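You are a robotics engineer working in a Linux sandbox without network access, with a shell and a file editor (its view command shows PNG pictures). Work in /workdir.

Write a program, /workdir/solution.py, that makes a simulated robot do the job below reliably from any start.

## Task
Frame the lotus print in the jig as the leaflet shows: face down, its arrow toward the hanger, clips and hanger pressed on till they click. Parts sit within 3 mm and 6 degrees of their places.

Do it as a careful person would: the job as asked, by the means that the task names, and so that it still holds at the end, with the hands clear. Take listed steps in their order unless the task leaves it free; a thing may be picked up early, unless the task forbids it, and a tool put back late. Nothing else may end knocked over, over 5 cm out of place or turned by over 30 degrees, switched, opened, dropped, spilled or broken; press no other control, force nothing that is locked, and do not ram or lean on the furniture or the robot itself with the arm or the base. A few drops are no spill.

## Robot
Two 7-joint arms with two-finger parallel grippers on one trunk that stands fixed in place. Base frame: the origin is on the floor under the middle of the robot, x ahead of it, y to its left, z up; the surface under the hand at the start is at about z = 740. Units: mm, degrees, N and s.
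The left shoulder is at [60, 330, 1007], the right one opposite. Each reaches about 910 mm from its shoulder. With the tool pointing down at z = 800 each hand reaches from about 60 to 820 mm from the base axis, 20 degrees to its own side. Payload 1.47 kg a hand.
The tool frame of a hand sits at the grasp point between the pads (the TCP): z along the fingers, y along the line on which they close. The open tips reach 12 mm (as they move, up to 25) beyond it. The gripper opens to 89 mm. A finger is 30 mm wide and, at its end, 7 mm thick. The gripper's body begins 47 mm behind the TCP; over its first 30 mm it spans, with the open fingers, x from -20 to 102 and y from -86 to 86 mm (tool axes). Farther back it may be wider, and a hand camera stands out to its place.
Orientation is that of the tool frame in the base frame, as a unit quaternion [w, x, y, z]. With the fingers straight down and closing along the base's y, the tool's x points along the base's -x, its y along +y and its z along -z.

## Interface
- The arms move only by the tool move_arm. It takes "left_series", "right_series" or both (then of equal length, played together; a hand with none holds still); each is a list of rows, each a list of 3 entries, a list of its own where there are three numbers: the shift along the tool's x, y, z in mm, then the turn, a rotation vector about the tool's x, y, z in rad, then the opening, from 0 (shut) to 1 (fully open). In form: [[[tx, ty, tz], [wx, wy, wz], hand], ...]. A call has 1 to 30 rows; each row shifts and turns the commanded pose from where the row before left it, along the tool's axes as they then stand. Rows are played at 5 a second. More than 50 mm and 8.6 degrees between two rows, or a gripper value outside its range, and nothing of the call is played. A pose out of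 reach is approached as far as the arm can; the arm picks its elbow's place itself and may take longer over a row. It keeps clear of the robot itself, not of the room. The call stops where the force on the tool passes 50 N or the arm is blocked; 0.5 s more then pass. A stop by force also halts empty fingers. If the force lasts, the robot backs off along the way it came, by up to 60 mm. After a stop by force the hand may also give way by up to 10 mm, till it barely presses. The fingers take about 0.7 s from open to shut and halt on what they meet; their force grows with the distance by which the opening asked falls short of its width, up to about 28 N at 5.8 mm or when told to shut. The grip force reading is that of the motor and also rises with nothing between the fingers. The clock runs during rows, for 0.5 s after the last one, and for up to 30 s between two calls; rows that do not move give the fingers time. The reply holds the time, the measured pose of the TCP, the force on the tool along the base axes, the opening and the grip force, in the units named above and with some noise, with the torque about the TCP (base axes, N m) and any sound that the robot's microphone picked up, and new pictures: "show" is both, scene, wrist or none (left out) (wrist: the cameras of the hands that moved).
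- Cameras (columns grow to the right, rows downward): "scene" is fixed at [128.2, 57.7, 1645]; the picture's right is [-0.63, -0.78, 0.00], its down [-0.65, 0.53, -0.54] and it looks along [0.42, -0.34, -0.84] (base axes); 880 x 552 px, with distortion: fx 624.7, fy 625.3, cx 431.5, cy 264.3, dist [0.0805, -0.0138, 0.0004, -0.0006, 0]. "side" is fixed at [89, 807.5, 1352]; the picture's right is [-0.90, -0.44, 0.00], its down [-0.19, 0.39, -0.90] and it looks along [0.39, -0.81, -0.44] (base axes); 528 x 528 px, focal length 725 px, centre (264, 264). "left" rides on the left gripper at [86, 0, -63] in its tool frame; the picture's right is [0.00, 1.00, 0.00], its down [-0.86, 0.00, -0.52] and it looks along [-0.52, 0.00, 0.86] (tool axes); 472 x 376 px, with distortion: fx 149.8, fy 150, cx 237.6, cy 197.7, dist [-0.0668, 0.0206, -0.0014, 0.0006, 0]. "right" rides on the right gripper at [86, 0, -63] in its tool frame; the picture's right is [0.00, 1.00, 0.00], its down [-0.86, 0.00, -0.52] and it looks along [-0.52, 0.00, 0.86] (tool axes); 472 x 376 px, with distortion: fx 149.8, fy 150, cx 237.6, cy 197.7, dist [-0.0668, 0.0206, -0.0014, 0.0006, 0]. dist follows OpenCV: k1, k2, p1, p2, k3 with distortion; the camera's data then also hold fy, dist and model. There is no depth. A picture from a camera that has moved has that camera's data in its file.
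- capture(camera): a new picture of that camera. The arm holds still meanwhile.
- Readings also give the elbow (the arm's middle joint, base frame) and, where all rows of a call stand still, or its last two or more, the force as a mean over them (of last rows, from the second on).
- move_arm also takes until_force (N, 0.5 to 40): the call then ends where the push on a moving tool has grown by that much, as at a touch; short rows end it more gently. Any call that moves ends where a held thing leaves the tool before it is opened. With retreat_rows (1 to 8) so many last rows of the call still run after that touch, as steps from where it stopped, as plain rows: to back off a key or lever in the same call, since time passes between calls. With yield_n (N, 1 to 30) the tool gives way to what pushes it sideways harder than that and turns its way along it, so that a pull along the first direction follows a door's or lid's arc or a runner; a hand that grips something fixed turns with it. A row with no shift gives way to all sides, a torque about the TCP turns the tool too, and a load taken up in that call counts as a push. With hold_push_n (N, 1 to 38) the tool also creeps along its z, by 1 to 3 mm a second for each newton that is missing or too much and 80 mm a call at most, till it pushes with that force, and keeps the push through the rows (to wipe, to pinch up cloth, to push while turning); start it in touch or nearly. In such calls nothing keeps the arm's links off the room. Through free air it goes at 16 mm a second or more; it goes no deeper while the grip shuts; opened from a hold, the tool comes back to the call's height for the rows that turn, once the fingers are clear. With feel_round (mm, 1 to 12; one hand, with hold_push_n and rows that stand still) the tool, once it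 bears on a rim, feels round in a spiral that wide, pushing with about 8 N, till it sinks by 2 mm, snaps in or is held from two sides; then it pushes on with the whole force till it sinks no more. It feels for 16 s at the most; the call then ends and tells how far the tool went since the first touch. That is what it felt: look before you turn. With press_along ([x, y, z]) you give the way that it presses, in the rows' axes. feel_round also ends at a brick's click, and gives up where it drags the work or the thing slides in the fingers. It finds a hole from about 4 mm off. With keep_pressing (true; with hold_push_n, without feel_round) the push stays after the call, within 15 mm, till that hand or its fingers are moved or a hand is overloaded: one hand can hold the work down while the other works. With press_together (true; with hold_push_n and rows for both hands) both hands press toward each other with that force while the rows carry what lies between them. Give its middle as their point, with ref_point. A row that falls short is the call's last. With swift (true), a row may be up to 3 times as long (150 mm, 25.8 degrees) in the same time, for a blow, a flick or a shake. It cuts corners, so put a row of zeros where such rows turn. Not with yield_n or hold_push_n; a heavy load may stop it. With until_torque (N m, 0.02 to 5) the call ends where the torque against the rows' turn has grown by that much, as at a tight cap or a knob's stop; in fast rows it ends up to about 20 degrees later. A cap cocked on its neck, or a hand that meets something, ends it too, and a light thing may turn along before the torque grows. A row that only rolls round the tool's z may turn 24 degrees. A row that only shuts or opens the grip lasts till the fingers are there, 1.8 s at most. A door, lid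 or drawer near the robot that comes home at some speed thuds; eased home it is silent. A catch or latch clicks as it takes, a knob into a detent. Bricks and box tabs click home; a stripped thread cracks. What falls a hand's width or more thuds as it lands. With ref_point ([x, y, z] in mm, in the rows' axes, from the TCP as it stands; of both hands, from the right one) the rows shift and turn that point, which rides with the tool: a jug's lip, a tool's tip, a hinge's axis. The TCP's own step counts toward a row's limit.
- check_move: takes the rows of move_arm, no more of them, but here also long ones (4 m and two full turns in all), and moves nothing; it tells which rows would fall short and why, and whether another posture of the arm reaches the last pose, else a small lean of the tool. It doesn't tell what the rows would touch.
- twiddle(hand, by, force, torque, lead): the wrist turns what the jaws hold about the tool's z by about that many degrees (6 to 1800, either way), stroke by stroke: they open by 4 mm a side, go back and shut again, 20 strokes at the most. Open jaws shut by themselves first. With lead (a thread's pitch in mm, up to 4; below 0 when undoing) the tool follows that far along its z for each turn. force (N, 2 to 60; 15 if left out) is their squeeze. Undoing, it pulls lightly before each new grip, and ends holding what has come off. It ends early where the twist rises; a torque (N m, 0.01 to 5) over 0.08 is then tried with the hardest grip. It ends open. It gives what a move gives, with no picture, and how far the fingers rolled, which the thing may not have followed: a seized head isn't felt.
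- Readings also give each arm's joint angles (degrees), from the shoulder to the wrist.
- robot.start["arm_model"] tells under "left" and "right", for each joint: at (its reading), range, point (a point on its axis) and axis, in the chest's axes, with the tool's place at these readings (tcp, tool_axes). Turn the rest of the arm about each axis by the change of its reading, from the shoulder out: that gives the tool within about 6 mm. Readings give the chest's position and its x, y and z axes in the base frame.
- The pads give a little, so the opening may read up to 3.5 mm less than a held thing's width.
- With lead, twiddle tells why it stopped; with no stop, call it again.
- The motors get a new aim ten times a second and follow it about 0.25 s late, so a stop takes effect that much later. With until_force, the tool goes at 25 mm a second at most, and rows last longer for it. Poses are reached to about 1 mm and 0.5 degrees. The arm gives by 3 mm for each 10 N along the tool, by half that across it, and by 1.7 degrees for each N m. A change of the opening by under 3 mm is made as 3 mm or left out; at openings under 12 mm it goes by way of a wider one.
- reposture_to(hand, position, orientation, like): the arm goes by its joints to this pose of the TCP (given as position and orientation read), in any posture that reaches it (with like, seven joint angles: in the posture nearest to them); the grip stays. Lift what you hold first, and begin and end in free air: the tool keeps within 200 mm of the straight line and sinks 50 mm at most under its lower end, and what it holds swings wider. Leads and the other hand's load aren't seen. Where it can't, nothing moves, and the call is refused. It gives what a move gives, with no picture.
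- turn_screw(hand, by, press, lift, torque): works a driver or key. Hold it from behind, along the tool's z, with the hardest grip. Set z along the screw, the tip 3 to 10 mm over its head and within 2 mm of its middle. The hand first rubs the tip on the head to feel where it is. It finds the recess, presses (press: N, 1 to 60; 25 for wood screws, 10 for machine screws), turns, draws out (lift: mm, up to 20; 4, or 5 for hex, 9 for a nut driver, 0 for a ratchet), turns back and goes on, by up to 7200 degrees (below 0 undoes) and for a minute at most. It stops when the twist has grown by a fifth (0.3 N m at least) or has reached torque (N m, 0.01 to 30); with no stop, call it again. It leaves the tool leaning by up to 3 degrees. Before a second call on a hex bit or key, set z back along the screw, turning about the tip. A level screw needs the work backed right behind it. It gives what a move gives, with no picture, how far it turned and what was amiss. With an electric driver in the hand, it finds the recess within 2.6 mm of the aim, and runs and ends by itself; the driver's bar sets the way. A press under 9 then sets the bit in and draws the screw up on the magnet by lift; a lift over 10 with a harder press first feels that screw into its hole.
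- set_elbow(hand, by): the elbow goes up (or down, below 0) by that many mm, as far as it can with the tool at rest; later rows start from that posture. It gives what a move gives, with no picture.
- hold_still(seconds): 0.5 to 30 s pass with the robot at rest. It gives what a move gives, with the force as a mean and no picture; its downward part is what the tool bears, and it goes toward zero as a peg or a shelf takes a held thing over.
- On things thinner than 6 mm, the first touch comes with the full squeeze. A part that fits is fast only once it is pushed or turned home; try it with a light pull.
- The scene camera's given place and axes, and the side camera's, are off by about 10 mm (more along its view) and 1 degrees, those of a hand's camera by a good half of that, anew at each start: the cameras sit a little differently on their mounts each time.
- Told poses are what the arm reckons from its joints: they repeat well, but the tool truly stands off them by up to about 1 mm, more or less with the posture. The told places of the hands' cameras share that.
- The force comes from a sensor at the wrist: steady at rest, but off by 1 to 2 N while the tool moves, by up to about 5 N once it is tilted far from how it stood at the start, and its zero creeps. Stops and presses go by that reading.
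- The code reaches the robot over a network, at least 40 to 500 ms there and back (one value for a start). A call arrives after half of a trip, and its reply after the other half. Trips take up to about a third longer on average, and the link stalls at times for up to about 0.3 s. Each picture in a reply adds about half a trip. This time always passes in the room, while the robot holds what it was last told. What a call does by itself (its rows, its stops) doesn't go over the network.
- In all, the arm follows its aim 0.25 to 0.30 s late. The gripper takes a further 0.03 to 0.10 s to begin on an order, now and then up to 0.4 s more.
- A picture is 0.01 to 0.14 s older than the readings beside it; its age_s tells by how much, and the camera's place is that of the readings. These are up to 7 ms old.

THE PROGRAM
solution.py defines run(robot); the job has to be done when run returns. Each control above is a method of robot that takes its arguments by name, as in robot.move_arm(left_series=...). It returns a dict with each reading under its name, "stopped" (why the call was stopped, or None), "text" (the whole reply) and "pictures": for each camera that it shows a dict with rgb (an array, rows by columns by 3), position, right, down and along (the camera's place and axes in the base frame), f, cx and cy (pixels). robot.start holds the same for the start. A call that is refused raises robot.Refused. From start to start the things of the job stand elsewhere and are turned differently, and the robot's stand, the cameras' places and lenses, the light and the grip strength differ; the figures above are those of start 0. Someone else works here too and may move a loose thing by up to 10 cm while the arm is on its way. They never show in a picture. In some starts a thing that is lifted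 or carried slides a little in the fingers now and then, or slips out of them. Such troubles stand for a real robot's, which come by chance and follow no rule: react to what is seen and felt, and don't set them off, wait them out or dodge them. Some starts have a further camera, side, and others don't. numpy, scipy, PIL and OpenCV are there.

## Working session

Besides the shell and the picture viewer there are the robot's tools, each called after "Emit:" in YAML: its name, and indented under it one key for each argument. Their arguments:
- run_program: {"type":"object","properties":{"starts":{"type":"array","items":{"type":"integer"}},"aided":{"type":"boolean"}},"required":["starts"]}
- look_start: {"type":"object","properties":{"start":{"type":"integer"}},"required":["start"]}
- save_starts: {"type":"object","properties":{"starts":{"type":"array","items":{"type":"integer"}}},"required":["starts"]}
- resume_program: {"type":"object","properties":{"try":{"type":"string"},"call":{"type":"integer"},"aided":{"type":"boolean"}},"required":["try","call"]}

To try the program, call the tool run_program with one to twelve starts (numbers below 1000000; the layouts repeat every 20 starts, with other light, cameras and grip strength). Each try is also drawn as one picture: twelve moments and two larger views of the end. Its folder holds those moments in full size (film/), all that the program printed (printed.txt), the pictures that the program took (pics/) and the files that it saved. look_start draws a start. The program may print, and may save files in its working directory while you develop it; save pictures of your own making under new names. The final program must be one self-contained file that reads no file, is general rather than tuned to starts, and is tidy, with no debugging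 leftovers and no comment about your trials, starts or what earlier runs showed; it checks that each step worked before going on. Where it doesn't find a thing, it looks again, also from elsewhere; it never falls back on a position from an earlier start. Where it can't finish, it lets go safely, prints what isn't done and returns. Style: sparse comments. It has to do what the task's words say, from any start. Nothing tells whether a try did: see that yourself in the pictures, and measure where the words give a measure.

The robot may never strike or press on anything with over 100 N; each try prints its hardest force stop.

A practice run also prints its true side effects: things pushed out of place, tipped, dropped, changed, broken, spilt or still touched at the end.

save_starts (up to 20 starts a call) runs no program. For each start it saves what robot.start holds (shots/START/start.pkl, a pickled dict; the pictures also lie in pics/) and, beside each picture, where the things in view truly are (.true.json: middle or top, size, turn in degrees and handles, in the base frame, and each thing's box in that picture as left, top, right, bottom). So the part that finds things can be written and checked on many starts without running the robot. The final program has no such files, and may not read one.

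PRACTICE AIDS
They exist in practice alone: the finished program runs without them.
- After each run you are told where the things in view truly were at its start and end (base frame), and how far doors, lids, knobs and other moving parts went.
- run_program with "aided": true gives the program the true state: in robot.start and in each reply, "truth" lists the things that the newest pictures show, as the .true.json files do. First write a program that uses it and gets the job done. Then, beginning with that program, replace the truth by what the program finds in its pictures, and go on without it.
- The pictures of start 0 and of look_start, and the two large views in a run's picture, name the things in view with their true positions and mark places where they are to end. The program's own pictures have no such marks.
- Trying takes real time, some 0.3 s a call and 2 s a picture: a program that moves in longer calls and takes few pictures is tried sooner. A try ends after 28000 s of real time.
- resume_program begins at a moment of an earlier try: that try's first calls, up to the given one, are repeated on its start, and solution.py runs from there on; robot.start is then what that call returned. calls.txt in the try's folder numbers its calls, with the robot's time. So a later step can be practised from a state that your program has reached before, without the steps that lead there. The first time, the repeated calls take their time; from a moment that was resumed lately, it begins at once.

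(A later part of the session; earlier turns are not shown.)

```bash
cd /workdir && sed -n 420,700p src/p7_steps.py
```

```text
        self.seated[name] = part, seen
        if kind != "key" and not arm.clicked:
            self.doubts.append(f"the {name} has not clicked")

    def pick_sheet(self, name):
        """Takes a sheet out of the rack, low and leaning toward the jig, round the front of those in between."""
        arm, between = self.arm, [other for other in self.standing if SLOTS[other] > SLOTS[name]]
        flip = self.sight_print() if name == "print" else np.eye(4)
        for other in between:
            if self.standing[other] < self.room[other] - 8:
                self.slide_sheet(other, self.room[other])
        goal = min([-10] + [self.standing[other] - 2 * SHEET_HALF - 14 for other in between])
        sheet = self.draw_sheet(name, goal if goal > -FORWARD else -10, -22, 15)
        slid = self.standing.pop(name)
        grip, sheet.in_hand = inv(sheet.in_hand), sheet.in_hand @ flip
        way = [sheet_pose(self.rack, name, slid) @ shift(0, y, z) @ turn(X * -lean) @ grip for y, z, lean in ((0, 26, 5), (10, 32, LEAN))]
        if between and slid > goal + 8:
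            arm.rise(30, 8)
            return
        arm.play(line(arm.pose, way[0], 8) + line(*way, 15))
        if between:
            arm.move(shift(*self.rack[:3, 1] * (SLOTS["mount"] + 10 - SLOTS[name])) @ way[1], 35, 0)

    def sight_print(self):
        """How the print in the rack is turned from face toward the jig and arrow away from the robot."""
        T = sheet_pose(self.rack, "print", self.standing["print"])
        for side in -100, 70, -140:
            views = [self.see(apply(T, (0, side, 0)), 180, 220, 50, 10)]
            for flip, lean in itertools.product(SHEET_FLIPS, (0, 4, -4)):
                if shows_arrow(views, T @ turn(X * lean) @ flip):
                    return flip
        raise Trouble("the print's arrow is not to be seen")

    def landing(self, name, in_hand):
        """The jig's axes, turned so that a sheet's held edge ends toward y; the sheet's half sizes and its tool pose from its foot's corner."""
        tool = lying(name) @ inv(in_hand)
        quarters = round((bearing(-tool[:3, 2]) - 90) / 90)
        size = np.roll([SHEET_HALF, SHEET_HEIGHT / 2], quarters)
        return turn(Z * 90 * quarters), size, inv(turn(Z * 90 * quarters) @ shift(*-size, THICK[name] / 2) @ turn(X * -90)) @ tool

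    def lower_sheet(self, level):
        """Stands the held sheet aslant in the rebate, one corner first, and lets it down on one finger."""
        arm, sheet = self.arm, self.arm.held
        turned, size, grip = self.landing(sheet.kind, sheet.in_hand)
        (wall_x, wall_y), upright = size + 1, np.cos(np.radians(LEAN))
        dip = np.degrees(np.arcsin(21 / (2 * size[0] - 12) / upright))

        def standing(x, y, z, dip):
            return self.jig @ turned @ shift(x, y, z) @ turn(X * -LEAN) @ turn(Y * -dip) @ grip

        def corner():
            return inv(self.jig @ turned) @ arm.pose @ inv(grip)

        # The first sheet's corner comes down inside the lip, on the jig's floor.
        inset, sunk = (13, LIP) if level == LIP else (10, 0)
        x, y = inset - wall_x, inset - wall_y
        self.hover(lambda: standing(x, y, BAR_HEIGHT + 16, dip))
        arm.move(standing(x, y, level + 11, dip), 8, 0)
        arm.touch(standing(x, y, level - sunk - 8, dip), force=1.5, step=1)
        floor = corner()[2, 3] + sunk
        log('sheet corner', sheet.kind, corner()[:3, 3] - (x, y, level - sunk), arm.force, arm.reply['right_moment'])  #dbg
        arm.move(standing(x, y, floor + 2, dip))
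        found = arm.touch(standing(-wall_x - 9, y, floor + 2, dip), force=1.5, step=0.8)
        log('sheet wall', found, corner()[:3, 3] - (-wall_x, y, level), arm.force, arm.reply['right_moment'])  #dbg
        x = corner()[0, 3] + 1.2 - (BAR_HEIGHT - level - 2) / upright * np.tan(np.radians(dip))
        arm.play([standing(x, y, floor + 1.5, angle) for angle in np.linspace(dip, 3.5, 4)[1:]])
        found = arm.play([standing(x, y, floor + 1.5, angle) for angle in np.arange(3, -6, -0.45)], until_force=1.2)
        dip = np.degrees(np.arcsin(corner()[2, 0] / upright)) + 0.6
        log('sheet level', found, dip, corner()[:3, 3] - (-wall_x, y, level), arm.force, arm.reply['right_moment'])  #dbg
        arm.move(standing(x, y, floor + 1.5, dip))
        found = arm.touch(standing(x, -wall_y - 6, floor + 1, dip), force=1.5, step=0.8)
        log('sheet foot', found, corner()[:3, 3] - (-wall_x, -wall_y, level), arm.force, arm.reply['right_moment'])  #dbg
        arm.held = None
        for width in 14, 26, 40:
            arm.jaws(width)
        frame, radius = self.jig @ turned, 2 * size[1] - 15
        tip = min(apply(inv(frame) @ arm.pose, [(0, side * 20, tip_reach(40)) for side in (1, -1)]), key=lambda point: point[2])
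        angles = np.linspace(np.arctan2(tip[2] - level, tip[1] + wall_y), np.arcsin((BAR_HEIGHT + 6.5 - level) / radius), 9)[1:]
        way = [(tip[0], radius * np.cos(a) - wall_y, level + radius * np.sin(a)) for a in angles]
        way += [(tip[0], y, way[-1][2]) for y in np.linspace(way[-1][1], wall_y + 12, 9)[1:]]
        poses = [shift(*frame[:3, :3] @ (point - tip)) @ arm.pose for point in way]
        lifts = np.maximum(1.5 - self.relief().gap(poses, finger_points(40), 5), 0)
        arm.play([shift(z=lift) @ T for lift, T in zip(lifts, poses)], 1)
        arm.rise(30)
        self.seated[sheet.kind] = sheet, shift(z=level) @ lying(sheet.kind)

    def sheet_grip(self, sheet, relief):
        """A way to take a fallen sheet from which it can be laid, or None."""

        def can_lay(in_hand):
            turned, size, grip = self.landing(sheet.kind, in_hand)
            return strain(self.jig @ turned @ shift(*-size, BAR_HEIGHT) @ turn(X * -LEAN) @ grip) < 1

        return next((pair for pair in sheet_grips(sheet, relief, can_lay) if self.arm.is_new(pair[0].tool)), None)

    def scoop_sheet(self, sheet, grip, risen):
        """Puts one finger under a fallen sheet's edge, lifts that till the sheet lies along the pads, and shuts them."""
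        arm = self.arm
        arm.travel(grip.tool @ shift(z=-30), self.relief(), grip.opening)
        arm.failed.append(grip.tool)
        if not arm.reach(grip.tool, force=2.5, step=2) and np.linalg.norm((arm.pose - grip.tool)[:3, 3]) > 3:
            raise Lost(sheet, "has something in its way")
        arm.jaws(0)
        log('scoop shut', arm.width, arm.force, arm.reply['right_moment'])  #dbg
        arm.move(risen, 6, 2)
        log('scooped', arm.width, arm.force, arm.reply['right_moment'])  #dbg
        if not grip.width / 3 < arm.width < grip.width + 2:
            arm.jaws(grip.opening)
            raise Lost(sheet, "was missed by the fingers")
        arm.failed.pop()
        self.loose.remove(sheet)
        arm.held, sheet.grip, sheet.in_hand = sheet, grip.width, grip.in_hand
        arm.rise(30, 10)

    def sheet_pushes(self, sheet, relief):
        """Yields pushes, best first, that bring a fallen sheet into the rebate, or else an edge of it over a gap."""
        ground, foot, options = self.ground(), grid(shift(), (-88, 89), (-63, 64), 3.5).reshape(-1, 3), []
        level = sheet.T @ inv(lying(sheet.kind))
        level = level @ turn(X * 180 * (level[2, 2] < 0))
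        off = inv(self.jig) @ sheet.T @ inv(lying(sheet.kind))
        for E, half in SHEET_EDGES:
            way = unit(-(sheet.T @ E)[:3, 2] * (1, 1, 0))
            if abs(off[:2, 3]).max() < 40 and abs(yaw_of(off)) < 15 and off[2, 2] > 0:
                excess = (self.jig[:3, 3] - sheet.middle) @ way + half * abs(off[1, 0])
                options += [(-excess / 100, E, half, excess + 3)] * int(excess > 0.3)
            before = ground.resting(level, foot)
            for distance in range(4, 90, 4):
                T = ground.resting(shift(*way * distance) @ level, foot)
                if T[2, 3] > before[2, 3] + 1.8 or self.is_in_way(T, foot):
                    break
                moved, before = Thing(sheet.kind, sheet.body, T @ inv(level) @ sheet.T), T
                if distance % 12 == 0 and self.sheet_grip(moved, relief):
                    options.append((distance, E, half, distance + 3))
                    break
        for _, E, half, distance in sorted(options, key=lambda item: item[0]):
            push = edge_push(sheet, E, half, distance, relief)
            if push and self.arm.is_new(push[0], 2):
                yield push

    def is_in_way(self, T, points):
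        """Whether a standing sheet is in the way of some points."""
        return any(SHEET_ROOM.distance(sheet_pose(self.rack, name, slid), apply(T, points) + 3 * Z).min() < 0 for name, slid in self.standing.items())

    def regain_sheet(self, sheet, level):
        """Gets a fallen sheet back into the hand, unless it can be pushed into the rebate."""
        seat = shift(z=level) @ lying(sheet.kind)
        for _ in range(6):
            if sheet not in self.loose:
                return
            off = apply(inv(self.jig) @ sheet.T, sheet.body.corners) - apply(seat, sheet.body.corners)
            if abs(off).max() < 4.5 and off[:, 2].max() < 3.5:
                self.loose.remove(sheet)
                self.seated[sheet.kind] = sheet, seat
                return
            relief = self.relief(sheet)
            grip = self.sheet_grip(sheet, relief)
            log('fallen sheet', off.mean(0), grip and (P(grip[0].tool), P(grip[1]), inv(grip[0].in_hand)[:3, 3]))  #dbg
            if grip:
                return self.scoop_sheet(sheet, *grip)
            push = next(self.sheet_pushes(sheet, relief), None)
            if push is None:
                break
            self.shove(*push)
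            sheet.T = shift(*(self.arm.pose - push[0])[:2, 3] * 0.8) @ sheet.T
            self.find_sheet(sheet)
        raise Lost(sheet, "cannot be taken up again")

    def lay_sheet(self, name):
        level = LIP + sum(THICK[layer] for layer in LAYERS[:LAYERS.index(name)])
        for sheet in [thing for thing in self.loose if thing.kind == name]:
            self.regain_sheet(sheet, level)
        if name in self.standing:
            self.pick_sheet(name)
        if self.arm.held:
            self.lower_sheet(level)
        sheet, seat = self.seated[name]
        view = self.see(self.jig[:3, 3], 180, 200, 0, 0, 0)
        self.sight_jig(view)
        sheet.T, top = self.jig @ seat, level + THICK[name]
        there = sheet_evidence([view], name, np.array([sheet.T]), 4, ())[0]
        heights = [self.feel_height((end * (REBATE_X - 24), end * (REBATE_Y - 11), top), above=BAR_HEIGHT + 14 - top) for end in (1, -1)]
        log('sheet heights', name, np.array(heights), there, name == "print" and shows_arrow([view], sheet.T))  #dbg
        if max(heights) > 2.5 or there < 0.4 or name == "print" and not shows_arrow([view], sheet.T):
            del self.seated[name]
            raise Lost(sheet, "does not lie flat in the rebate")

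    def recover(self, trouble):
        if not self.arm.held:
            self.arm.move(self.arm.pose @ shift(z=-35), 15)
        if isinstance(trouble, Lost):
            thing = trouble.thing
            if thing.kind in PARTS:
                self.loose.remove(thing)
                self.look_round(thing.middle, thing.kind)
            elif thing.kind in SHEETS:
                self.find_sheet(thing)
            else:
                self.find_fallen_bar(thing)

    def attempt(self, step, *arguments):
        """Does a step, with a few more tries after a trouble; tells whether it is done."""
        trouble = None
        for _ in range(5):
            try:
                if trouble:
                    self.recover(trouble)
                step(*arguments)
                return True
            except Trouble as error:
                trouble = error
                print(*arguments, error)
                log(traceback.format_exc())  #dbg
        return False

    def survey(self):
        self.arm.park_left()
        self.calibrate()
        self.find_rack()
        self.find_bars()
        self.find_parts()

    def assemble(self):
        """Does the steps in the leaflet's order, as far as they can be done."""
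        keys = [name for name, (kind, _) in PART_SEATS.items() if kind == "key"]
        steps = [(self.seat_bar, name) for name in BAR_SEATS] + [(self.seat_part, name) for name in keys]
        steps += [(self.lay_sheet, name) for name in LAYERS] + [(self.find_parts,)] + [(self.seat_part, name) for name in PART_SEATS]
        for step, *name in steps:
            if name and name[0] in self.seated:
                continue
            ckpt(self, name[0] if name else "parts")  #dbg
            if not self.attempt(step, *name):
                self.let_go()
                if step != self.seat_part:
                    return

    def let_go(self):
        """Lays whatever the hand holds on the board."""
        arm = self.arm
        if arm.held:
            relief, over = self.relief(), shift(*self.board[:2, 3] - apply(arm.pose, arm.load().mean(0))[:2]) @ arm.pose
            poses = [shift(x, y) @ over for x in (0, -50) for y in range(-120, 121, 15)]
            T = min((shift(z=12 - relief.hand_gap(T, arm.width + 30, 4, arm.load())) @ T for T in poses), key=lambda T: T[2, 3] + 20 * strain(T))
            arm.travel(T, relief)
            arm.reach(shift(z=-25) @ T)
            arm.release(30)
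            arm.move(arm.pose @ shift(z=-40), 10)

    def undone(self):
        return [f"the {name} is not in place" for name in (*BAR_SEATS, *LAYERS, *PART_SEATS) if name not in self.seated] + self.doubts


def run(robot):
    job = Job(robot)
    if RESUME: restore(job, RESUME)  #dbg
    try:
        if RESUME: job.survey = lambda: 0  #dbg
        if job.attempt(job.survey):
            job.assemble()
    except Exception as error:
        print("Stopped:", error)
        log(traceback.format_exc())  #dbg
    for last in job.let_go, lambda: job.arm.rise(max(1000 - job.arm.pose[2, 3], 0), 20):
        try:
            last()
        except Trouble as error:
            print(error)
    print("Not done: " + "; ".join(job.undone()) if job.undone() else "The print is framed.")
    job.arm.look(); log('real', time.time() - D.t0, job.undone())  #dbg
```

```bash
cd /workdir && cat src/p4_find.py | sed -n 1,440p
```

```text
def ramp(value, low, high):
    return np.clip((value - low) / (high - low), 0, 1)


def top_view(views, colour_test, points, scene=(), unseen=0.0):
    return pooled([view.sample(colour_test(*chroma(view.image)), points, scene) for view in views], unseen)


def rough_mount(views):
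    """Shift of the camera on its mount, from where the dark open fingers stand in the pictures."""
    lightest = np.log(np.max([view.rgb.max(2) for view in views], 0) + 10.0).astype(np.float32)
    view, T = views[0], inv(MOUNT)
    points, uv, normals = view.outline(view.pads, T, [(view.knuckles, T)], 6)
    across = np.arange(-20, 21, 1.6)
    shifts = np.array(list(itertools.product(across, across, np.arange(-32, 33, 1.6))))
    uv = view.pixels(apply(T, points) - shifts[:, None]).astype(np.float32)
    outer, inner = (cv2.remap(lightest, *(uv + s * normals.astype(np.float32)).transpose(2, 0, 1), cv2.INTER_LINEAR,
                              borderMode=cv2.BORDER_REPLICATE) for s in (2.5, -2.5))
    return shifts[np.minimum(outer - inner, 0.6).mean(1).argmax()]


def rough_jig(views, scene=()):
    """Finds the jig by the strips of green floor between its blocks."""
    points = grid(shift(z=TABLE + JIG_FLOOR * 0.7), (220, 860), (-620, 140), 2.5)
    a = pooled([view.sample(chroma(view.image)[0], points, scene) for view in views], np.nan)
    layer = np.nan_to_num(ramp(np.nanpercentile(a, 27) - a, 0.06, 0.15), nan=0.4)
    quarter = np.array([(136.9, 53.5), (118.9, 53.5), (118.9, 93.5), (78.9, 93.5), (78.9, 111.5)])
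    half = np.r_[quarter, quarter[::-1] * (-1, 1)]
    outline, frame = np.r_[half, -half], rect(-LONG, LONG, -SHORT, SHORT)
    best = match_outline(layer, points, outline, range(-45, 46, 3), 12, frame)[0][1]
    score, T = match_outline(layer, points, outline, yaw_of(best) + np.arange(-2, 2.1), 12, frame)[0]
    log('rough jig', P(T), score)  #dbg
    return T @ shift(z=JIG_FLOOR * 0.3) if score > 0.45 else None


def nearby(T, reach):
    """A pose, then others round it, as starts for a fit."""
    return [T] + [T @ shift(*(reach * np.array(d))) for d in ((1, 1), (-1, -1), (1, -1), (-1, 1), (2, 0), (-2, 0), (0, 2), (0, -2))]


def fit_camera_and_jig(views):
    """Finds the camera's mount, its colour gain and the jig together; returns the jig, or None."""
    lens, offset = views[0].lens, rough_mount([view for view in views if view.width > WIDE - 4])
    lens["told"][:3, 3] = np.mean([(inv(view.reading) @ view.told)[:3, 3] for view in views], 0)
    lens["mount"] = MOUNT @ shift(*offset)
    rough = rough_jig(views)

    def model(x, view):
        C = inv(nudge(MOUNT, x))
        T = C @ inv(view.tool) @ nudge(jig, x[6:])
        return [(JIG_BASE, T), (JIG_BLOCKS, T), (view.pads, C), (view.knuckles, C)]

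    for jig in nearby(rough, 2.5) if rough is not None else ():
        x = np.r_[offset, np.zeros(9)]
        for radii, spacing in ((6, 5, 4), 8), ((3, 2, 1.5, 1.2), 4):
            x, share, _ = fit(views, model, [8, 8, 12, 1, 1, 1, 5, 5, 3, 0.02, 0.02, 2], (), radii, spacing, x, passive=1)
        log('calibrate', x, share)  #dbg
        if min(share[0], share[2]) > 0.75:
            lens["mount"], jig = nudge(MOUNT, x), nudge(jig, x[6:])
            table = grid(jig @ shift(z=-JIG_FLOOR), (150, 185), (-110, 110), 4)
            colour = np.nanmedian([view.sample(view.rgb, table) for view in views], axis=(0, 1, 2))
            lens["gain"] = (np.array([130, 150, 153]) / colour).astype(np.float32)
            return jig
    return None


def fit_jig(views, jig, scene, radii):
    return fit_pose(views, [JIG_BASE, JIG_BLOCKS], jig, [4, 4, 0.01, 0.01, 0.01, 2], scene, radii=radii, spacing=4)


def is_bar(a, b, light):
    return ramp(a, 0.08, 0.18) * ramp(a - b, -0.16, -0.06)


def bar_outline(half):
    return np.array([(-half, 0), (half, 0), (half - 31, 31), (31 - half, 31)]) - (0, 15)


def fit_bar(views, body, T, scene=(), radii=(5, 3, 2, 1.5, 1.2)):
    return fit_pose(views, [body], T, [5, 5, 1, 1, 0.3, 3], scene, radii=radii, spacing=3)


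def find_bars(views, jig, halves):
    """The loose bars beside the jig, as (half length, pose), of those that are wanted."""
    points = grid(shift(*jig[:2, 3], jig[2, 3] - JIG_FLOOR + BOARD_HEIGHT + 10), (-290, 330), (40, 620), 2)
    layer = top_view(views, is_bar, points)
    layer[JIG_BASE.distance(jig @ shift(z=-6), points * (1, 1, 0) + Z * (jig[2, 3] - 12)) < 4] = 0
    found, halves = [], list(halves)
    for _ in range(len(halves) + 2):
        if not halves:
            break
        best = match_outline(layer, points, bar_outline(SHORT), range(-40, 41, 4))[0][1]
        band = (abs(apply(inv(best), points)[..., :2]) < (170, 26)).all(-1)
        tries = []
        for half in set(halves):
            guess = match_outline(layer * band, points, bar_outline(half), yaw_of(best) + np.arange(-3, 3.1))[0][1]
            for flip in 0, 180:
                T, share, _ = fit_bar(views, BARS[half], guess @ flat(0, 0, -10, flip) @ shift(y=-15), [(BARS[h], U) for h, U in found])
                tries.append((share, half, T))
        share, half, T = max(tries, key=lambda item: item[0] + 0.06 * (item[1] == LONG))
        layer[(abs(apply(inv(T), points)[..., :2] - (0, 16)) < (half + 8, 21)).all(-1)] = 0
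        log('bar', half, P(T), np.round([t[0] for t in tries], 2))  #dbg
        if share > 0.75:
            found.append((half, T))
            halves.remove(half)
    return found


def bar_foot(body, rim=0):
    half = body.corners[:, 0].max()
    points = grid(shift(), (2 - half, half), (1 + rim, 34 - rim), 4).reshape(-1, 3)
    return points[abs(points[:, 0]) + points[:, 1] < half - 3 * rim]


def refit_bar(views, body, T, scene, tilts=True):
    """Fits a bar; gives how well its edges and its colour agree with the pictures, and its pose."""
    sigma = np.array([6, 6, 5, 10, 3, 3] if tilts else [6, 6, 0.2, 0.2, 0.1, 3])
    T = fit_pose(views, [body], T, sigma, scene, radii=(7, 5, 3, 2), spacing=4)[0]
    T, share, tried = fit_pose(views, [body], T, sigma / 3, scene, radii=(2, 1.5, 1.2), spacing=3, tinted=False)
    half = body.corners[:, 0].max()
    middle = grid(T @ shift(z=BAR_HEIGHT / 2), (28 - half, half - 27), (8, 21), 6)
    colour = top_view(views, is_bar, middle, scene, 0.5).mean()
    clash = min(other.distance(U, middle).min() for other, U in scene) < -1
    return share * min(colour + 0.3, 1) * (tried > 40) * (not clash), T


def settle_bar(views, body, T, ground, scene):
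    """Like refit_bar, but takes the bar to rest on the ground, or close beside a step in it, unless the pictures speak against that."""
    score, T = refit_bar(views, body, T, scene)
    sight = apply(T, (0, 14, 8)) - np.mean([view.camera[:3, 3] for view in views], 0)
    tries = [(score - 0.12, T)]
    for foot in bar_foot(body), bar_foot(body, 5):
        rest = ground.resting(T, foot)
        rest = ground.resting(shift(*sight / sight[2] * (rest[2, 3] - T[2, 3])) @ T, foot)
        tries.append(refit_bar(views, body, rest, scene, False))
    return max(tries, key=lambda item: item[0])


def fallen_bar_poses(views, bar, ground, scene, seats=()):
    """The likely (score, pose), best first, of a bar that may have come down anyhow near its last place."""
    half, tries = bar.body.corners[:, 0].max(), []
    for level in 16, 30:
        points = grid(shift(*bar.middle[:2], TABLE + level), (-240, 240), (-240, 240), 2)
        layer = top_view(views, is_bar, points, [(body, shift(z=level - 14) @ T) for body, T in scene if body in BARS.values()], 0.25)
        rough = match_outline(layer, points, bar_outline(half), range(0, 360, 3))[0][1]
        for flip, (aside, rim) in itertools.product((0, 180), ((0, 0), (0, 5), (7, 3), (-7, 3))):
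            tries.append(refit_bar(views, bar.body, ground.resting(rough @ turn(Z * flip) @ shift(y=aside - 15), bar_foot(bar.body, rim)), scene))
    best = sorted(tries, key=lambda item: -item[0])[:3]
    tries = [settle_bar(views, bar.body, T, ground, scene) for _, T in best]
    tries += [refit_bar(views, bar.body, seat, scene, False) for seat in seats if apart(seat[:3, 3], rough[:3, 3]) < 60]
    log('fallen bar', [(round(s, 2), P(T)) for s, T in tries])  #dbg
    return sorted((item for item in tries if item[0] > 0.55), key=lambda item: -item[0])


def pin_contrast(views, T):
    """How much the middle of a short bar stands out from its grain."""
    points = grid(T @ shift(0, PIN_INSET, BAR_HEIGHT + 3.5), (-14, 14.5), (-2.5, 3), 1)
    contrast = []
    for view in views:
        patch = view.sample(view.image, points)
        contrast.append(np.linalg.norm(patch - np.median(patch, 0), axis=2)[11:18].max())
    return np.nansum(contrast) / max(np.isfinite(contrast).sum(), 1)


def find_pin(view, foot, scene):
    """Where a brass pin stands near a point on a bar, or None."""
    points = grid(shift(*foot + 2.2 * Z), (-8, 8.1), (-8, 8.1), 0.25)
    patch = view.sample(view.image, points, scene)
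    if np.isnan(patch).mean() > 0.5:
        return None
    yellow = np.nan_to_num(patch / np.nanmedian(patch, (0, 1)) @ (0.5, 0.5, -1)).astype(np.float32)
    layer = (cv2.GaussianBlur(yellow, (0, 0), 6) - cv2.GaussianBlur(yellow, (0, 0), 14))[8:-8, 8:-8]
    points = points[8:-8, 8:-8] - 2.2 * Z
    near = np.linalg.norm(points - points[np.unravel_index(layer.argmax(), layer.shape)], axis=-1) < 3
    log('pin', layer.max())  #dbg
    return np.average(points[near], 0, np.maximum(layer - 0.8 * layer.max(), 0)[near]) if layer.max() > 0.08 else None


def find_pocket(view, T, scene):
    """Pose of a key's pocket that is about at T, or None."""
    fits = [fit_pose([view], [POCKET], start, [1.5, 1.5, 0.05, 0.01, 0.01, 0.5], scene, radii=(2.5, 2, 1.5, 1.2), spacing=1.5) for start in nearby(T, 1.2)]
    T, share, tried = max(fits, key=lambda item: item[1])
    log('pocket', share, tried)  #dbg
    return T if share > 0.55 and tried > 15 else None


def likeliest_spot(centre, dabs, bottom):
    """Where a hole near a centre is most likely hit, given earlier dabs (x, y, height); under bottom they were hits."""
    spots = grid(shift(), (-6, 6), (-4, 4), 0.1)[..., :2]
    belief = sum(weight * np.exp(-0.5 * (((spots - centre) / spread) ** 2).sum(-1)) for weight, spread in ((17, (0.6, 0.5)), (1, (1.8, 1.1))))
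    for x, y, z in dabs:
        off = np.linalg.norm(spots - (x, y), axis=-1)
        hit, near = 0.9 * ramp(-off, -0.7, -0.3), ramp(-off, -1.1, -0.7)
        dipped = ramp(np.percentile(np.array(dabs)[:, 2], 70) - z, 0.2, 0.45)
        belief *= hit + 0.002 if z < bottom else (1 - hit) * (dipped * (0.25 + near) + (1 - dipped) * (1 - 0.5 * near))
    return spots[np.unravel_index(cv2.GaussianBlur(belief, (0, 0), 3.5).argmax(), belief.shape)]


def sheet_pose(rack, name, slid=0.0):
    return rack @ shift(SHEET_X + slid, SLOTS[name])


def fit_rack(views, rack, sheets, scene=(), radii=(7, 5, 3, 2, 1.5, 1.2)):
    """Refits the rack; sheets tells how far each sheet in it has been slid along its rails."""
    opaque = [name for name in sheets if name != "pane"]

    def model(x, view):
        T = view.seen(nudge(rack, x))
        return [(PLATE, T)] + [(SHEETS[name], sheet_pose(T, name, sheets[name] + slid) @ turn(X * lean))
                               for name, (slid, lean) in zip(opaque, x[6:].reshape(-1, 2))]

    x, share, tried = fit(views, model, [6, 6, 0.01, 0.01, 0.01, 3] + [0.5, 1.5] * len(opaque), scene, radii, 4)
    return nudge(rack, x), share @ tried / max(tried.sum(), 1), tried.sum()


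def room_behind(views, rack, name, scene):
    """How far a sheet can slide back over table that is seen to be bare."""
    points = grid(rack @ shift(0, SLOTS[name], -PLATE_HEIGHT), (176, 262), (-10, 11), 2)
    bare = top_view(views, lambda a, b, light: ramp(-a, 0.04, 0.1), points, scene).mean(1) > 0.5
    return min(173 + 2 * np.r_[bare, False].argmin() - SHEET_X - SHEET_HALF, 88)


def table_front(views, rack):
    """The x at which the table ends before the rack."""
    points = grid(shift(*rack[:2, 3], rack[2, 3] - PLATE_HEIGHT), (-330, -165), (-150, 200), 3)[::-1]
    bare = top_view(views, lambda a, b, light: ramp(-a, 0.06, 0.1), points, unseen=0.5).mean(1)
    return points[np.cumsum(bare - 0.3).argmax(), 0, 0]


def find_rack(views, jig, sheets):
    points = grid(shift(*jig[:2, 3], jig[2, 3] - JIG_FLOOR + PLATE_HEIGHT), (-330, 360), (-600, -40), 3)
    layers = [view.sample(ramp(chroma(view.image)[0], -0.09, -0.03), points) for view in views]
    layer = np.nan_to_num(np.fmin.reduce(layers), nan=0.3)
    layer[JIG_BASE.distance(jig, points) < 2] = 0
    outline = np.array(rect(-159, 159, -124, 124))
    best = match_outline(layer, points, outline, range(-30, 31, 3), 15)[0][1]
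    for start in nearby(best, 6):
        rack, share, _ = fit_rack(views, start, sheets)
        log('rack', P(start), P(rack), share)  #dbg
        if share > 0.6:
            return rack
    return None


# A sheet's colour when it lies and when it stands, and how much it covers.
SHEET_LOOKS = {"pane": ((128, 148, 156), (128, 148, 156), 0.48), "mount": ((200, 200, 170), (118, 108, 83), 1),
               "print": ((210, 218, 218), (150, 152, 150), 1), "backing": ((172, 146, 102), (101, 80, 51), 1)}


def sheet_evidence(views, name, poses, reach, scene):
    """For each pose of a sheet, how well the colours on the two sides of its edges, a reach from them, tell of it."""
    rim = np.array([apply(E, [(x, 0, side * reach) for side in (-1, 1)]) for E, half in SHEET_EDGES for x in np.arange(9 - half, half - 8, 10)])
    inside = grid(turn(X * 90), (-60, 61), (33, 94), 30)
    rim, inside = (points.reshape(-1, 3) @ np.swapaxes(poses[:, :3, :3], 1, 2) + poses[:, None, :3, 3] for points in (rim, inside))
    lit, shaded, cover = SHEET_LOOKS[name]
    colour = shaded + abs(poses[:, None, 2, 1:2]) * np.subtract(lit, shaded)

    def differ(first, second):
        ratios = np.log((first + 6) / (second + 6))
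        return np.sqrt((np.diff(ratios) ** 2).sum(-1) + (0.2 * ratios.mean(-1)) ** 2)

    total = 0
    for view in views:
        seen = view.sample(cv2.GaussianBlur(view.image, (0, 0), 0.7), rim, scene)
        inner, outer = seen[:, ::2], seen[:, 1::2]
        gain = np.minimum(differ(inner, outer), 0.2) - differ(inner, cover * colour + (1 - cover) * outer)
        total += np.nan_to_num(np.clip(gain / 0.08, -0.5, 1)).mean(1)
        if name == "pane":
            # The jig's floor looks less green through the pane.
            total -= np.nan_to_num(view.sample(ramp(-chroma(view.image)[0], 0.2, 0.24), inside)).mean(1)
    return total / len(views)


def find_sheet(views, name, starts, scene):
    """The likeliest pose of a sheet near one of many poses, and the evidence for it."""
    random, poses = np.random.default_rng(0), np.array(starts)
    poses = poses[np.argsort(-sheet_evidence(views, name, poses, 7, scene))[:50]]
    for reach in 7, 6, 5, 4, 4, 3, 3:
        steps = random.normal(0, reach, (40, 6)) * (0.45, 0.3, 0.45, 0.3, 0.25, 0.2) * (np.arange(40) > 0)[:, None]
        tries = poses[:, None] @ np.array([nudge(SHEET_MIDDLE, step) @ inv(SHEET_MIDDLE) for step in steps])
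        scores = sheet_evidence(views, name, tries.reshape(-1, 4, 4), reach, scene).reshape(len(poses), -1)
        poses = tries[np.arange(len(poses)), scores.argmax(1)]
    fits = [fit_pose(views, [SHEETS[name]], T, [2, 2, 2, 1.5, 1.5, 1.5], scene, radii=(2, 1.5, 1.2), spacing=4)[0] for T in poses[np.argsort(-scores.max(1))[:5]]]
    scores = sheet_evidence(views, name, np.array(fits), 3, scene)
    log('sheet fits', name, scores, [P(T @ inv(lying(name))) for T in fits[:3]])  #dbg
    return fits[scores.argmax()], scores.max()


def find_in_slot(views, name, rack, scene):
    """How far a sheet that stands in its slot has been slid, and the share of its outline that shows there."""
    tries = []
    for slid in range(-135, 100, 9):
        T, share, tried = fit_pose(views, [SHEETS[name]], sheet_pose(rack, name, slid), [5, 0.5, 0.3, 2.5, 0.1, 0.3], scene, radii=(4, 2.5, 1.5, 1.2), spacing=4)
        tries.append((share * tried / (tried + 15), (inv(sheet_pose(rack, name)) @ T)[0, 3]))
    log('in slot', name, np.round(sorted(tries)[::-1][:6], 2).tolist())  #dbg
    return max(tries)[::-1]


def shows_arrow(views, T, scene=()):
    """Whether the print, at pose T, shows its arrow where that belongs."""
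    points = grid(T @ inv(lying("print")) @ shift(z=THICK["print"]), (22, 60), (-4, 1), 2)
    behind = [view for view in views if apply(inv(T), view.camera[:3, 3])[1] < -25]
    return bool(behind) and top_view(behind, lambda a, b, light: ramp(a, 0.4, 0.6) * ramp(b, -0.25, -0.15), points, scene).mean() > 0.5


def is_clip(a, b, light):
    darker = cv2.morphologyEx(light, cv2.MORPH_BLACKHAT, np.ones((31, 31)))
    return ramp(darker, 0.12, 0.4) * ramp(-light, -4.75, -4.35) * ramp(a, -0.15, -0.1) * ramp(-a - b, -0.5, -0.25)


LOOKS = {"key": lambda a, b, light: ramp(a - 0.6 * np.maximum(b, 0), 0.15, 0.45), "clip": is_clip,
         "hanger": lambda a, b, light: ramp(b - 0.6 * a, 0.3, 0.6) * ramp(b - 1.8 * a, -0.05, 0.1)}


def part_middle(kind):
    return np.array([{"key": 0.0, "clip": 5.0, "hanger": 8.0}[kind], 0.0, 0.0])


def spot_parts(views, kind, points, scene):
    """Places on the ground points where the views agree on this kind's colour, as (strength, point), best first."""
    layers = []
    for view in views:
        weight = np.linalg.norm(points - view.camera[:3, 3], axis=-1) ** -1.5 * 200 ** 1.5
        layers.append((view.sample(LOOKS[kind](*chroma(view.image)), points, scene), weight))
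    total = sum(np.nan_to_num(layer) * weight for layer, weight in layers)
    layer = (total / (0.15 + sum(np.isfinite(layer) * weight for layer, weight in layers))).astype(np.float32)
    step = np.linalg.norm(points[1, 0, :2] - points[0, 0, :2])
    layer = cv2.GaussianBlur(layer, (0, 0), 3 / step) - 0.6 * cv2.GaussianBlur(layer, (0, 0), 12 / step)
    found = []
    while len(found) < 8 and layer.max() > 0.15:
        at = np.unravel_index(layer.argmax(), layer.shape)
        found.append((float(layer[at]), points[at]))
        layer[np.linalg.norm((points - points[at])[..., :2], axis=-1) < (13 if kind == "key" else 19)] = 0
    return found


def attitudes(kind):
    """The ways in which a small part may lie, as (rotation, how unusual that is)."""
    if kind == "key":
        level = [(0, 0), (90, 0), (0, 90)]
        tipped = [(30, 0), (60, 0)] + [(roll, 25) for roll in range(0, 180, 30)] + [(roll, 55) for roll in range(0, 180, 45)]
    else:
        level = [(0, 0), (180, 0), (90, 0), (-90, 0)]
        tipped = [(0, 22), (0, -22), (180, 35), (180, -25), (0, -75), (0, 75)]
        tipped += [(side * roll, pitch) for side in (1, -1) for roll, pitch in ((90, 28), (90, -28), (45, 0), (135, 0))]
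    return [(turn(Z * yaw) @ turn(Y * pitch) @ turn(X * roll), odd)
            for odd, ways in ((0, level), (1, tipped)) for roll, pitch in ways
            for yaw in range(0, 180 if kind == "key" and not odd else 360, 20 if odd else 12)]


class Patch:
    """The piece of a picture round a point, as evidence per pixel for a small part of one kind."""

    def __init__(self, view, kind, point, scene):
        self.view, self.body = view, PARTS[kind]
        distance = np.linalg.norm(point - view.camera[:3, 3])
        self.size = int(np.ptp(view.project(point + 26 * np.r_[np.eye(3), -np.eye(3)]), axis=0).max()) + 1
        self.slack = self.size // 4
        self.corner = view.project(point).round() - self.size // 2
        uv = self.corner + np.stack(np.meshgrid(*[np.arange(-self.slack, self.size + self.slack)] * 2), -1)
        a, b, light = chroma(view.image)
        feature = {"key": a, "clip": -light, "hanger": b}[kind]
        slope = np.array(np.gradient(feature))
        slope /= np.sqrt((slope ** 2).sum(0) + 0.05 ** 2)
        layer = 2 * LOOKS[kind](a, b, light) - 1 - 3 * (np.gradient(slope[0], axis=0) + np.gradient(slope[1], axis=1))
        layer = cv2.remap(np.where(view.blind(2), 0, layer).astype(np.float32), *uv.astype(np.float32).transpose(2, 0, 1), cv2.INTER_NEAREST)
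        rays = view.rays(uv[::2, ::2])
        hidden = np.min([body.depth(view.seen(T), rays) for body, T in scene] + [np.full(len(rays), np.inf)], 0) < distance - 10
        hidden = cv2.resize(hidden.reshape(len(uv[::2]), -1).astype(np.uint8), layer.shape, interpolation=cv2.INTER_NEAREST)
        self.layer = layer * (cv2.dilate(hidden, np.ones((3, 3))) == 0)
        self.to_camera = inv(view.camera)

    def silhouette(self, T):
        mask = np.zeros((3 * self.size,) * 2, np.uint8)
        uv = (((self.view.pixels(apply(self.to_camera @ T, self.body.corners)) - self.corner) * 3 + 1) * 8).astype(np.int32)
        for corners in np.split(uv, np.cumsum([len(V) for V in self.body.prisms])[:-1]):
            cv2.fillConvexPoly(mask, cv2.convexHull(corners), 255, shift=3)
        return cv2.resize(mask, (self.size,) * 2, interpolation=cv2.INTER_AREA).astype(np.float32) / 255

    def evidence(self, T):
        """Evidence for pose T, and the most that its size allows."""
        mask = self.silhouette(T)
        return np.array([(mask * self.layer[self.slack:-self.slack, self.slack:-self.slack]).sum(), mask.sum()])


def find_part(views, kind, point, scene, ground):
    """Pose of a small part near a point, and how sure that is (about 1 and up for a real one)."""
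    views = [view for view in views if view.shows(point, scene)]
    views = sorted(views, key=lambda view: np.linalg.norm(view.camera[:3, 3] - point))[:4]
    patches = [Patch(view, kind, point, scene) for view in views]
    if not patches:
        return None, 0.0
    across = np.arange(-11, 11.1)
    shifts = np.array(list(itertools.product(across, across, (-4.5, -1.5, 1.5, 4.5)))).reshape(len(across), -1, 3)
    moved = [(view.project(point + shifts) - view.project(point) + patch.slack).astype(np.float32) for view, patch in zip(views, patches)]
    tries = []
    for R, odd in attitudes(kind):
        T = shift(*point) @ R @ shift(*-part_middle(kind))
        score = sum(cv2.remap(cv2.matchTemplate(patch.layer, patch.silhouette(T), cv2.TM_CCORR), uv[..., 0], uv[..., 1], cv2.INTER_LINEAR)
                    for patch, uv in zip(patches, moved))
        tries.append((score.max() * (1 - 0.01 * odd), odd, shift(*shifts.reshape(-1, 3)[score.argmax()]) @ T))
    tries.sort(key=lambda item: -item[0])
    results = []
    for _, odd, T in [item for item in tries if item[1]][:5] + [item for item in tries if not item[1]][:4]:
        for spread in (10, 10), (0.01, 8 if kind != "key" and abs(T[2, 2]) < 0.5 else 0.01):
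            U = fit_lying(views, kind, T, scene, spread)
            evidence, area = np.array([patch.evidence(U) for patch in patches]).T
            points = apply(U, WIRES[kind])
            gap = min((points[:, 2] - ground.height(points, 1)).min(), 8)
            usual = not odd and spread[0] < 1
            results.append((evidence.sum() * (1 + 0.03 * usual - 0.03 * np.clip(gap - 1.5, 0, 6)), evidence / (area + 1), U))
            if odd:
                break
    _, sure, T = max(results, key=lambda item: item[0])
    middle = T[:3, 3]
    gap = apply(T, WIRES[kind])[:, 2].min() - ground.height(middle)
    sight = middle - np.mean([view.camera[:3, 3] for view in views], 0)
    T = shift(*-sight / sight[2] * (gap if abs(gap) < 3.7 else 1)) @ T
    log('part', kind, P(T), sure, gap)  #dbg
    return T, float(np.sort(sure)[len(sure) // 3])


def fit_lying(views, kind, T, scene, spread):
    """Edge fit of a small part that turns freely about the vertical, and by the spreads about its level axes."""
    level = flat(*T[:3, 3], yaw_of(T))

    def place(x):
        return nudge(level, x) @ inv(level) @ T

    x, _, _ = fit(views, lambda x, view: [(PARTS[kind], view.seen(place(x)))], [3, 3, 3, *spread, 12], scene, (3, 2, 1.5), 2)
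    return place(x)
```

```bash
cd /workdir && cat src/p5_grasp.py; cat dev/ed.py; cat build.py
```

```text
Grip = collections.namedtuple("Grip", "tool in_hand width opening direct", defaults=(True,))


class Thing:
    def __init__(self, kind, body, T):
        self.kind, self.body, self.T = kind, body, T
        self.grip = self.in_hand = None

    @property
    def middle(self):
        return apply(self.T, self.body.corners.mean(0))


def bar_grip(offset, side, pitch, depth):
    """Tool pose in a bar's axes that has the pads' lowest corner at an offset along it and a depth under its top."""
    T = hand((0, 0, 0), side, pitch)
    corner = apply(T, (-15 * np.sign(pitch), 0, tip_reach(BAR_WIDTH)))
    return shift(*(np.array([offset, BAR_WIDTH / 2, BAR_HEIGHT - depth]) - corner)) @ T


def bar_grips(bar, seat, relief):
    """Yields the grips, best first, with room for the hand both where the bar lies and at its seat."""
    half = bar.body.corners[:, 0].max()
    options = []
    for side, forward, pitch, depth in itertools.product((0, 180), np.arange(40 - half, half - 39, 12), (0, 10, -10, 20, -20), (9, 6.5)):
        G = bar_grip(forward * (1 if side else -1), side, pitch, depth)
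        hard = max(strain(bar.T @ G), strain(shift(z=40) @ bar.T @ G), strain(seat @ G))
        if hard < 1:
            cost = abs(forward - max(half - 95, 0)) / 30 + abs(pitch) / 8 + 4 * hard + 9 - depth
            options += [(cost, G, 11), (cost + 2, G, 6)]
    for _, G, play in sorted(options, key=lambda item: item[0]):
        if min(relief.hand_gap(bar.T @ G, BAR_WIDTH + play, play // 5), relief.hand_gap(seat @ G, BAR_WIDTH + 6, 1)) > 0.7:
            yield Grip(bar.T @ G, inv(G), BAR_WIDTH, BAR_WIDTH + play)


def bar_pushes(bar, relief, ground):
    """Yields (start, end, the bar's pose afterwards) for pushes of the shut fingers on an end of a bar, along it or across it."""
    half, foot, level = bar.body.corners[:, 0].max(), bar_foot(bar.body), flat(*bar.T[:3, 3], yaw_of(bar.T))
    moves = [((end * (half - 14), y), -end * X, distance) for end in (1, -1) for y in (14, 4, 24, -8) for distance in (45, 90)]
    moves += [((end * (half - inset), 14), side * Y, distance) for end in (1, -1) for side in (1, -1) for inset in (32, 14, 0) for distance in (25, 45, 80)]
    for (x, y), way, distance in moves:
        pivot = level @ shift(-0.41 * half * np.sign(x), 14)
        swing = pivot @ turn(Z * np.degrees(np.arctan(way[1] * distance / (x + 0.41 * half * np.sign(x))))) @ inv(pivot)
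        way, after = level[:3, :3] @ way, swing @ shift(*level[:3, 0] * way[0] * distance) @ bar.T
        if ground.gap(line(bar.T, after, 10), foot, 0).min() < min(ground.gap(bar.T, foot, 0), 0) - 2:
            continue
        for yaw in bearing(way) + np.array([90, 270, 0, 180]):
            T = hand(apply(bar.T, (x, y, BAR_HEIGHT)) + Z * (tip_reach(0) - 8), yaw)
            start = next(U for U in (shift(*-back * way) @ T for back in itertools.count(0, 2)) if bar.body.distance(bar.T, apply(U, finger_points(0))).min() > 3.5)
            end = shift(*(distance + 4) * way) @ start
            if max(strain(start), strain(end)) < 0.9 and relief.hand_gap(line(start, end, 4), 0, 2).min() > 1:
                yield start, end, after
                break


def sheet_grips(sheet, relief, can_lay):
    """Yields the face grips, best first, of a sheet that lies or leans anyhow; each with the lift that turns it to the pads."""
    thick, options = THICK[sheet.kind], []
    for (E, half), (other, _) in zip(SHEET_EDGES, SHEET_EDGES[2:] + SHEET_EDGES[:2]):
        edge = sheet.T @ E
        up = np.copysign(1, edge[2, 1])
        for along, yaw, bite, angle, clear in itertools.product(np.arange(-4, 5) * (half - 24) / 4, (0, 180), (13, 9), range(0, 46, 9), (11, 5, 2.5)):
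            T = edge @ shift(along) @ turn(X * -up * angle) @ hand((0, up * (13 - clear - thick / 2), tip_reach(26) - bite), yaw)
            in_hand = inv(E @ hand((along, 0, tip_reach(thick) - bite), yaw))
            if tilt_of(T) > 116:
                risen = sheet.T @ other @ turn(X * up * angle) @ inv(other) @ inv(in_hand)
                cost = angle / 9 + abs(along) / 25 + 9 / clear + (13 - bite) / 2 + 2 * (half < 70) + max(130 - tilt_of(T), 0) / 5
                options.append((cost + 4 * strain(T), Grip(T, in_hand, thick, 26), risen))
    for _, grip, risen in sorted(options, key=lambda item: item[0]):
        way = [grip.tool @ shift(z=-back) for back in (0, 12, 30)]
        if (strain(grip.tool) < 1 and relief.gap(way, finger_points(26), 2).min() > 1.5
                and relief.gap(way, housing_points(26), 4).min() > 4 and can_lay(grip.in_hand)):
            yield grip, risen


def edge_push(sheet, E, half, distance, relief):
    """Start and end of a push of the shut fingers on an edge of a lying sheet, or None."""
    edge = sheet.T @ E
    way = unit(-edge[:3, 2] * (1, 1, 0))
    for along, flip in itertools.product((0, 0.35, -0.35, 0.6, -0.6), (90, -90)):
        point = apply(edge, (along * half, 0, 0))
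        T = hand(point - 13 * way + Z * (tip_reach(0) - 5), bearing(way) + flip)
        poses = [shift(*way * step) @ T for step in np.arange(0, distance + 7, 3)]
        lift = max(-relief.gap(poses, finger_points(0), 1).min(), 0)
        if lift < 5.5 + THICK[sheet.kind] / 4 and strain(T) < 0.8 and relief.gap(poses, housing_points(0), 4).min() + lift > 4:
            return shift(z=lift) @ T, shift(*way * (distance + 6) + lift * Z) @ T
    return None


def pinches(part, lane):
    """Ways to pinch a small part, in its axes: the closing line, the width and where the pads can bear."""
    square = np.array(list(itertools.product(np.linspace(-6, 6, 5), repeat=2)))
    if part.kind == "key":
        flanks = [(x, 0, z) for x in (-9, 9) for z in np.linspace(-6, 6, 5)]
        askew = lane @ part.T[:3, :3]
        return [(X, 18, np.insert(square, 0, 0, 1)), (Y, 12, np.array(flanks)), (Z, 12, np.insert(square * (1.4, 0.7), 2, 0, 1)),
                (askew, round(np.ptp(part.body.corners @ askew)) + 0.5, np.outer(np.linspace(-6, 6, 5), part.T[2, :3]))]
    end, hub = part.body.corners[:, 0].max(), np.outer(np.linspace(-7, 7, 8), Z)
    return [(apply(turn(Z * angle), Y), 14, hub) for angle in range(0, 180, 15)] + [
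        (Z, 14, np.c_[np.r_[disc(0, 0, 6.5, 12), disc(0, 0, 3, 6)], np.zeros(18)]),
        (X, end + 7, np.array([((end - 7) / 2, y, -6) for y in (-2, 0, 2)]))]


def pad_faces(width):
    x, z = np.meshgrid(np.linspace(-15.5, 15.5, 17), tip_reach(width) - np.arange(0, 20, 2.0))
    return np.concatenate([np.c_[x.ravel(), np.full(x.size, side * width / 2), z.ravel()] for side in (1, -1)])


def tipping(kind, in_hand):
    """The tool pitch at which to set a held part down, and its tilt from upright then."""
    pitches = np.arange(-20, 66, 2.5)
    up = in_hand[0, 2] * np.sin(np.radians(pitches)) - in_hand[2, 2] * np.cos(np.radians(pitches))
    tilts = np.degrees(np.arccos(np.clip(abs(up) if kind == "key" else up, -1, 1)))
    best = (tilts + 0.05 * abs(pitches)).argmin()
    return pitches[best], tilts[best]


def is_upright(part):
    return min(tilt_of(part.T), 180 - tilt_of(part.T) if part.kind == "key" else 180) < 8


def pinch_options(part, relief, lane):
    """Yields (cost, tool pose, the part's pose in the hand, width, whether the pads hold it true)."""
    for axis, width, patch in pinches(part, lane):
        across, patch = part.T[:3, :3] @ axis, apply(part.T, patch)
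        for y, pitch in itertools.product((across, -across) if abs(across[2]) < 0.36 else (), (0, 12, -12, 24, -24, 36)):
            R = np.eye(4)
            R[:3, 0] = unit(np.cross(y, -Z))
            R[:3, 1:3] = np.c_[y, np.cross(R[:3, 0], y)]
            R = R @ turn(Y * pitch)
            local = apply(inv(R), patch)
            for roll in (0, 9, -9, 18, -18) if part.kind == "key" else (0,):
                middle = shift(*patch.mean(0))
                rolled = middle @ R @ turn(X * roll) @ inv(middle @ R)
                near = rolled @ middle @ R @ shift(z=-32)
                hard = strain(near)
                if hard >= 1 or relief.gap([near @ shift(x) for x in (-13, 0, 13)], housing_points(width), 0).max() < 0:
                    continue
                for slide, bite in itertools.product((0, 3, -3, 6, -6, 9, -9, 13, -13, 17, -17), (3, 4.5, 6, 8, 10, 12)):
                    x, tip = local[:, 0].mean() - slide, local[:, 2].min() + bite
                    inset = np.minimum(tip - local[:, 2], 15 - abs(local[:, 0] - x))
                    if inset.max() < 2.5 + abs(roll) / 6:
                        continue
                    true = part.kind != "key" or width == 18 or np.ptp(local[inset > 0.5][:, ::2], axis=0).max() > 13
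                    T = R @ shift(x, local[:, 1].mean(), tip - tip_reach(width))
                    cost = (abs(pitch) + abs(slide) + 4 * abs(roll)) / 12 + 3 * hard + 9 / inset.max() + 12 * (inset.max() < 3.5)
                    yield cost + 2 * (width > 20) + 12 * abs(y[2]) + 2 * (not true) + (width == 12), rolled @ T, inv(T) @ part.T, width, true


def part_grips(part, relief, lane, can_seat):
    """Yields the grips of a small part, best first: those that let it be seated at once, then those that let it be set upright."""
    options = []
    for cost, T, in_hand, width, true in pinch_options(part, relief, lane):
        pitch, tilt = tipping(part.kind, in_hand)
        down, corners = turn(Y * pitch)[2, :3], np.array([(x, 0, tip_reach(width)) for x in (-15, 15)])
        sticks_out = (apply(in_hand, part.body.corners) @ down).max() - (corners @ down).max()
        direct = bool(true and is_upright(part) and sticks_out > 4.5)
        detour = 10 + max(3 - sticks_out, 0) / 2 + (tilt / 10 if tilt < 33 else 12 + 10 * (tilt > 125))
        for tight, margin, play in (0, 3, 8), (3, 2, 8), (25, 1, 5):
            grip = Grip(T, in_hand, width, width + play, True)
            options += [(cost + tight, margin, grip)] * direct + [(cost + tight + detour, margin, grip._replace(direct=False))]
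    for _, margin, grip in sorted(options, key=lambda item: item[0]):
        if (relief.gap(grip.tool, finger_points(grip.opening), margin) > min(margin, 1.5)
                and relief.gap([grip.tool @ shift(z=-back) for back in (0, 12, 30)], housing_points(grip.opening), 4).min() > 4
                and part.body.distance(grip.in_hand, pad_faces(grip.width + 4)).min() > 1.3 and (not grip.direct or can_seat(grip.in_hand))):
            yield grip
def sub(f,a,b,n=1):
    f='/workdir/'+f; s=open(f).read(); assert s.count(a)>=1,(f,a); open(f,'w').write(s.replace(a,b) if n==0 else s.replace(a,b,n))
def cut(f,a,b,new):
    f='/workdir/'+f; s=open(f).read(); i=s.index(a); j=s.index(b,i) if b else len(s); open(f,'w').write(s[:i]+new+s[j:])
P1,P2,P3,P4,P5,P6,P7=['src/p%s.py'%n for n in ('1_shapes','2_vision','3_arm','4_find','5_grasp','6_job','7_steps')]
import sys,glob,re
mode=sys.argv[1] if len(sys.argv)>1 else 'dev'
src=''.join(open(f).read() for f in sorted(glob.glob('/workdir/src/p*.py')))
if mode=='final':
    src=''.join(l for l in src.splitlines(True) if not l.rstrip().endswith('#dbg')).rstrip()+'\n'
else:
    src+='\n'+open('/workdir/dev/dbg.py').read()
    for f in sys.argv[2:]: src+='\n'+open(f).read()
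compile(src,'solution.py','exec'); open('/workdir/solution.py','w').write(src); print(mode,len(src.splitlines()),'lines')
```

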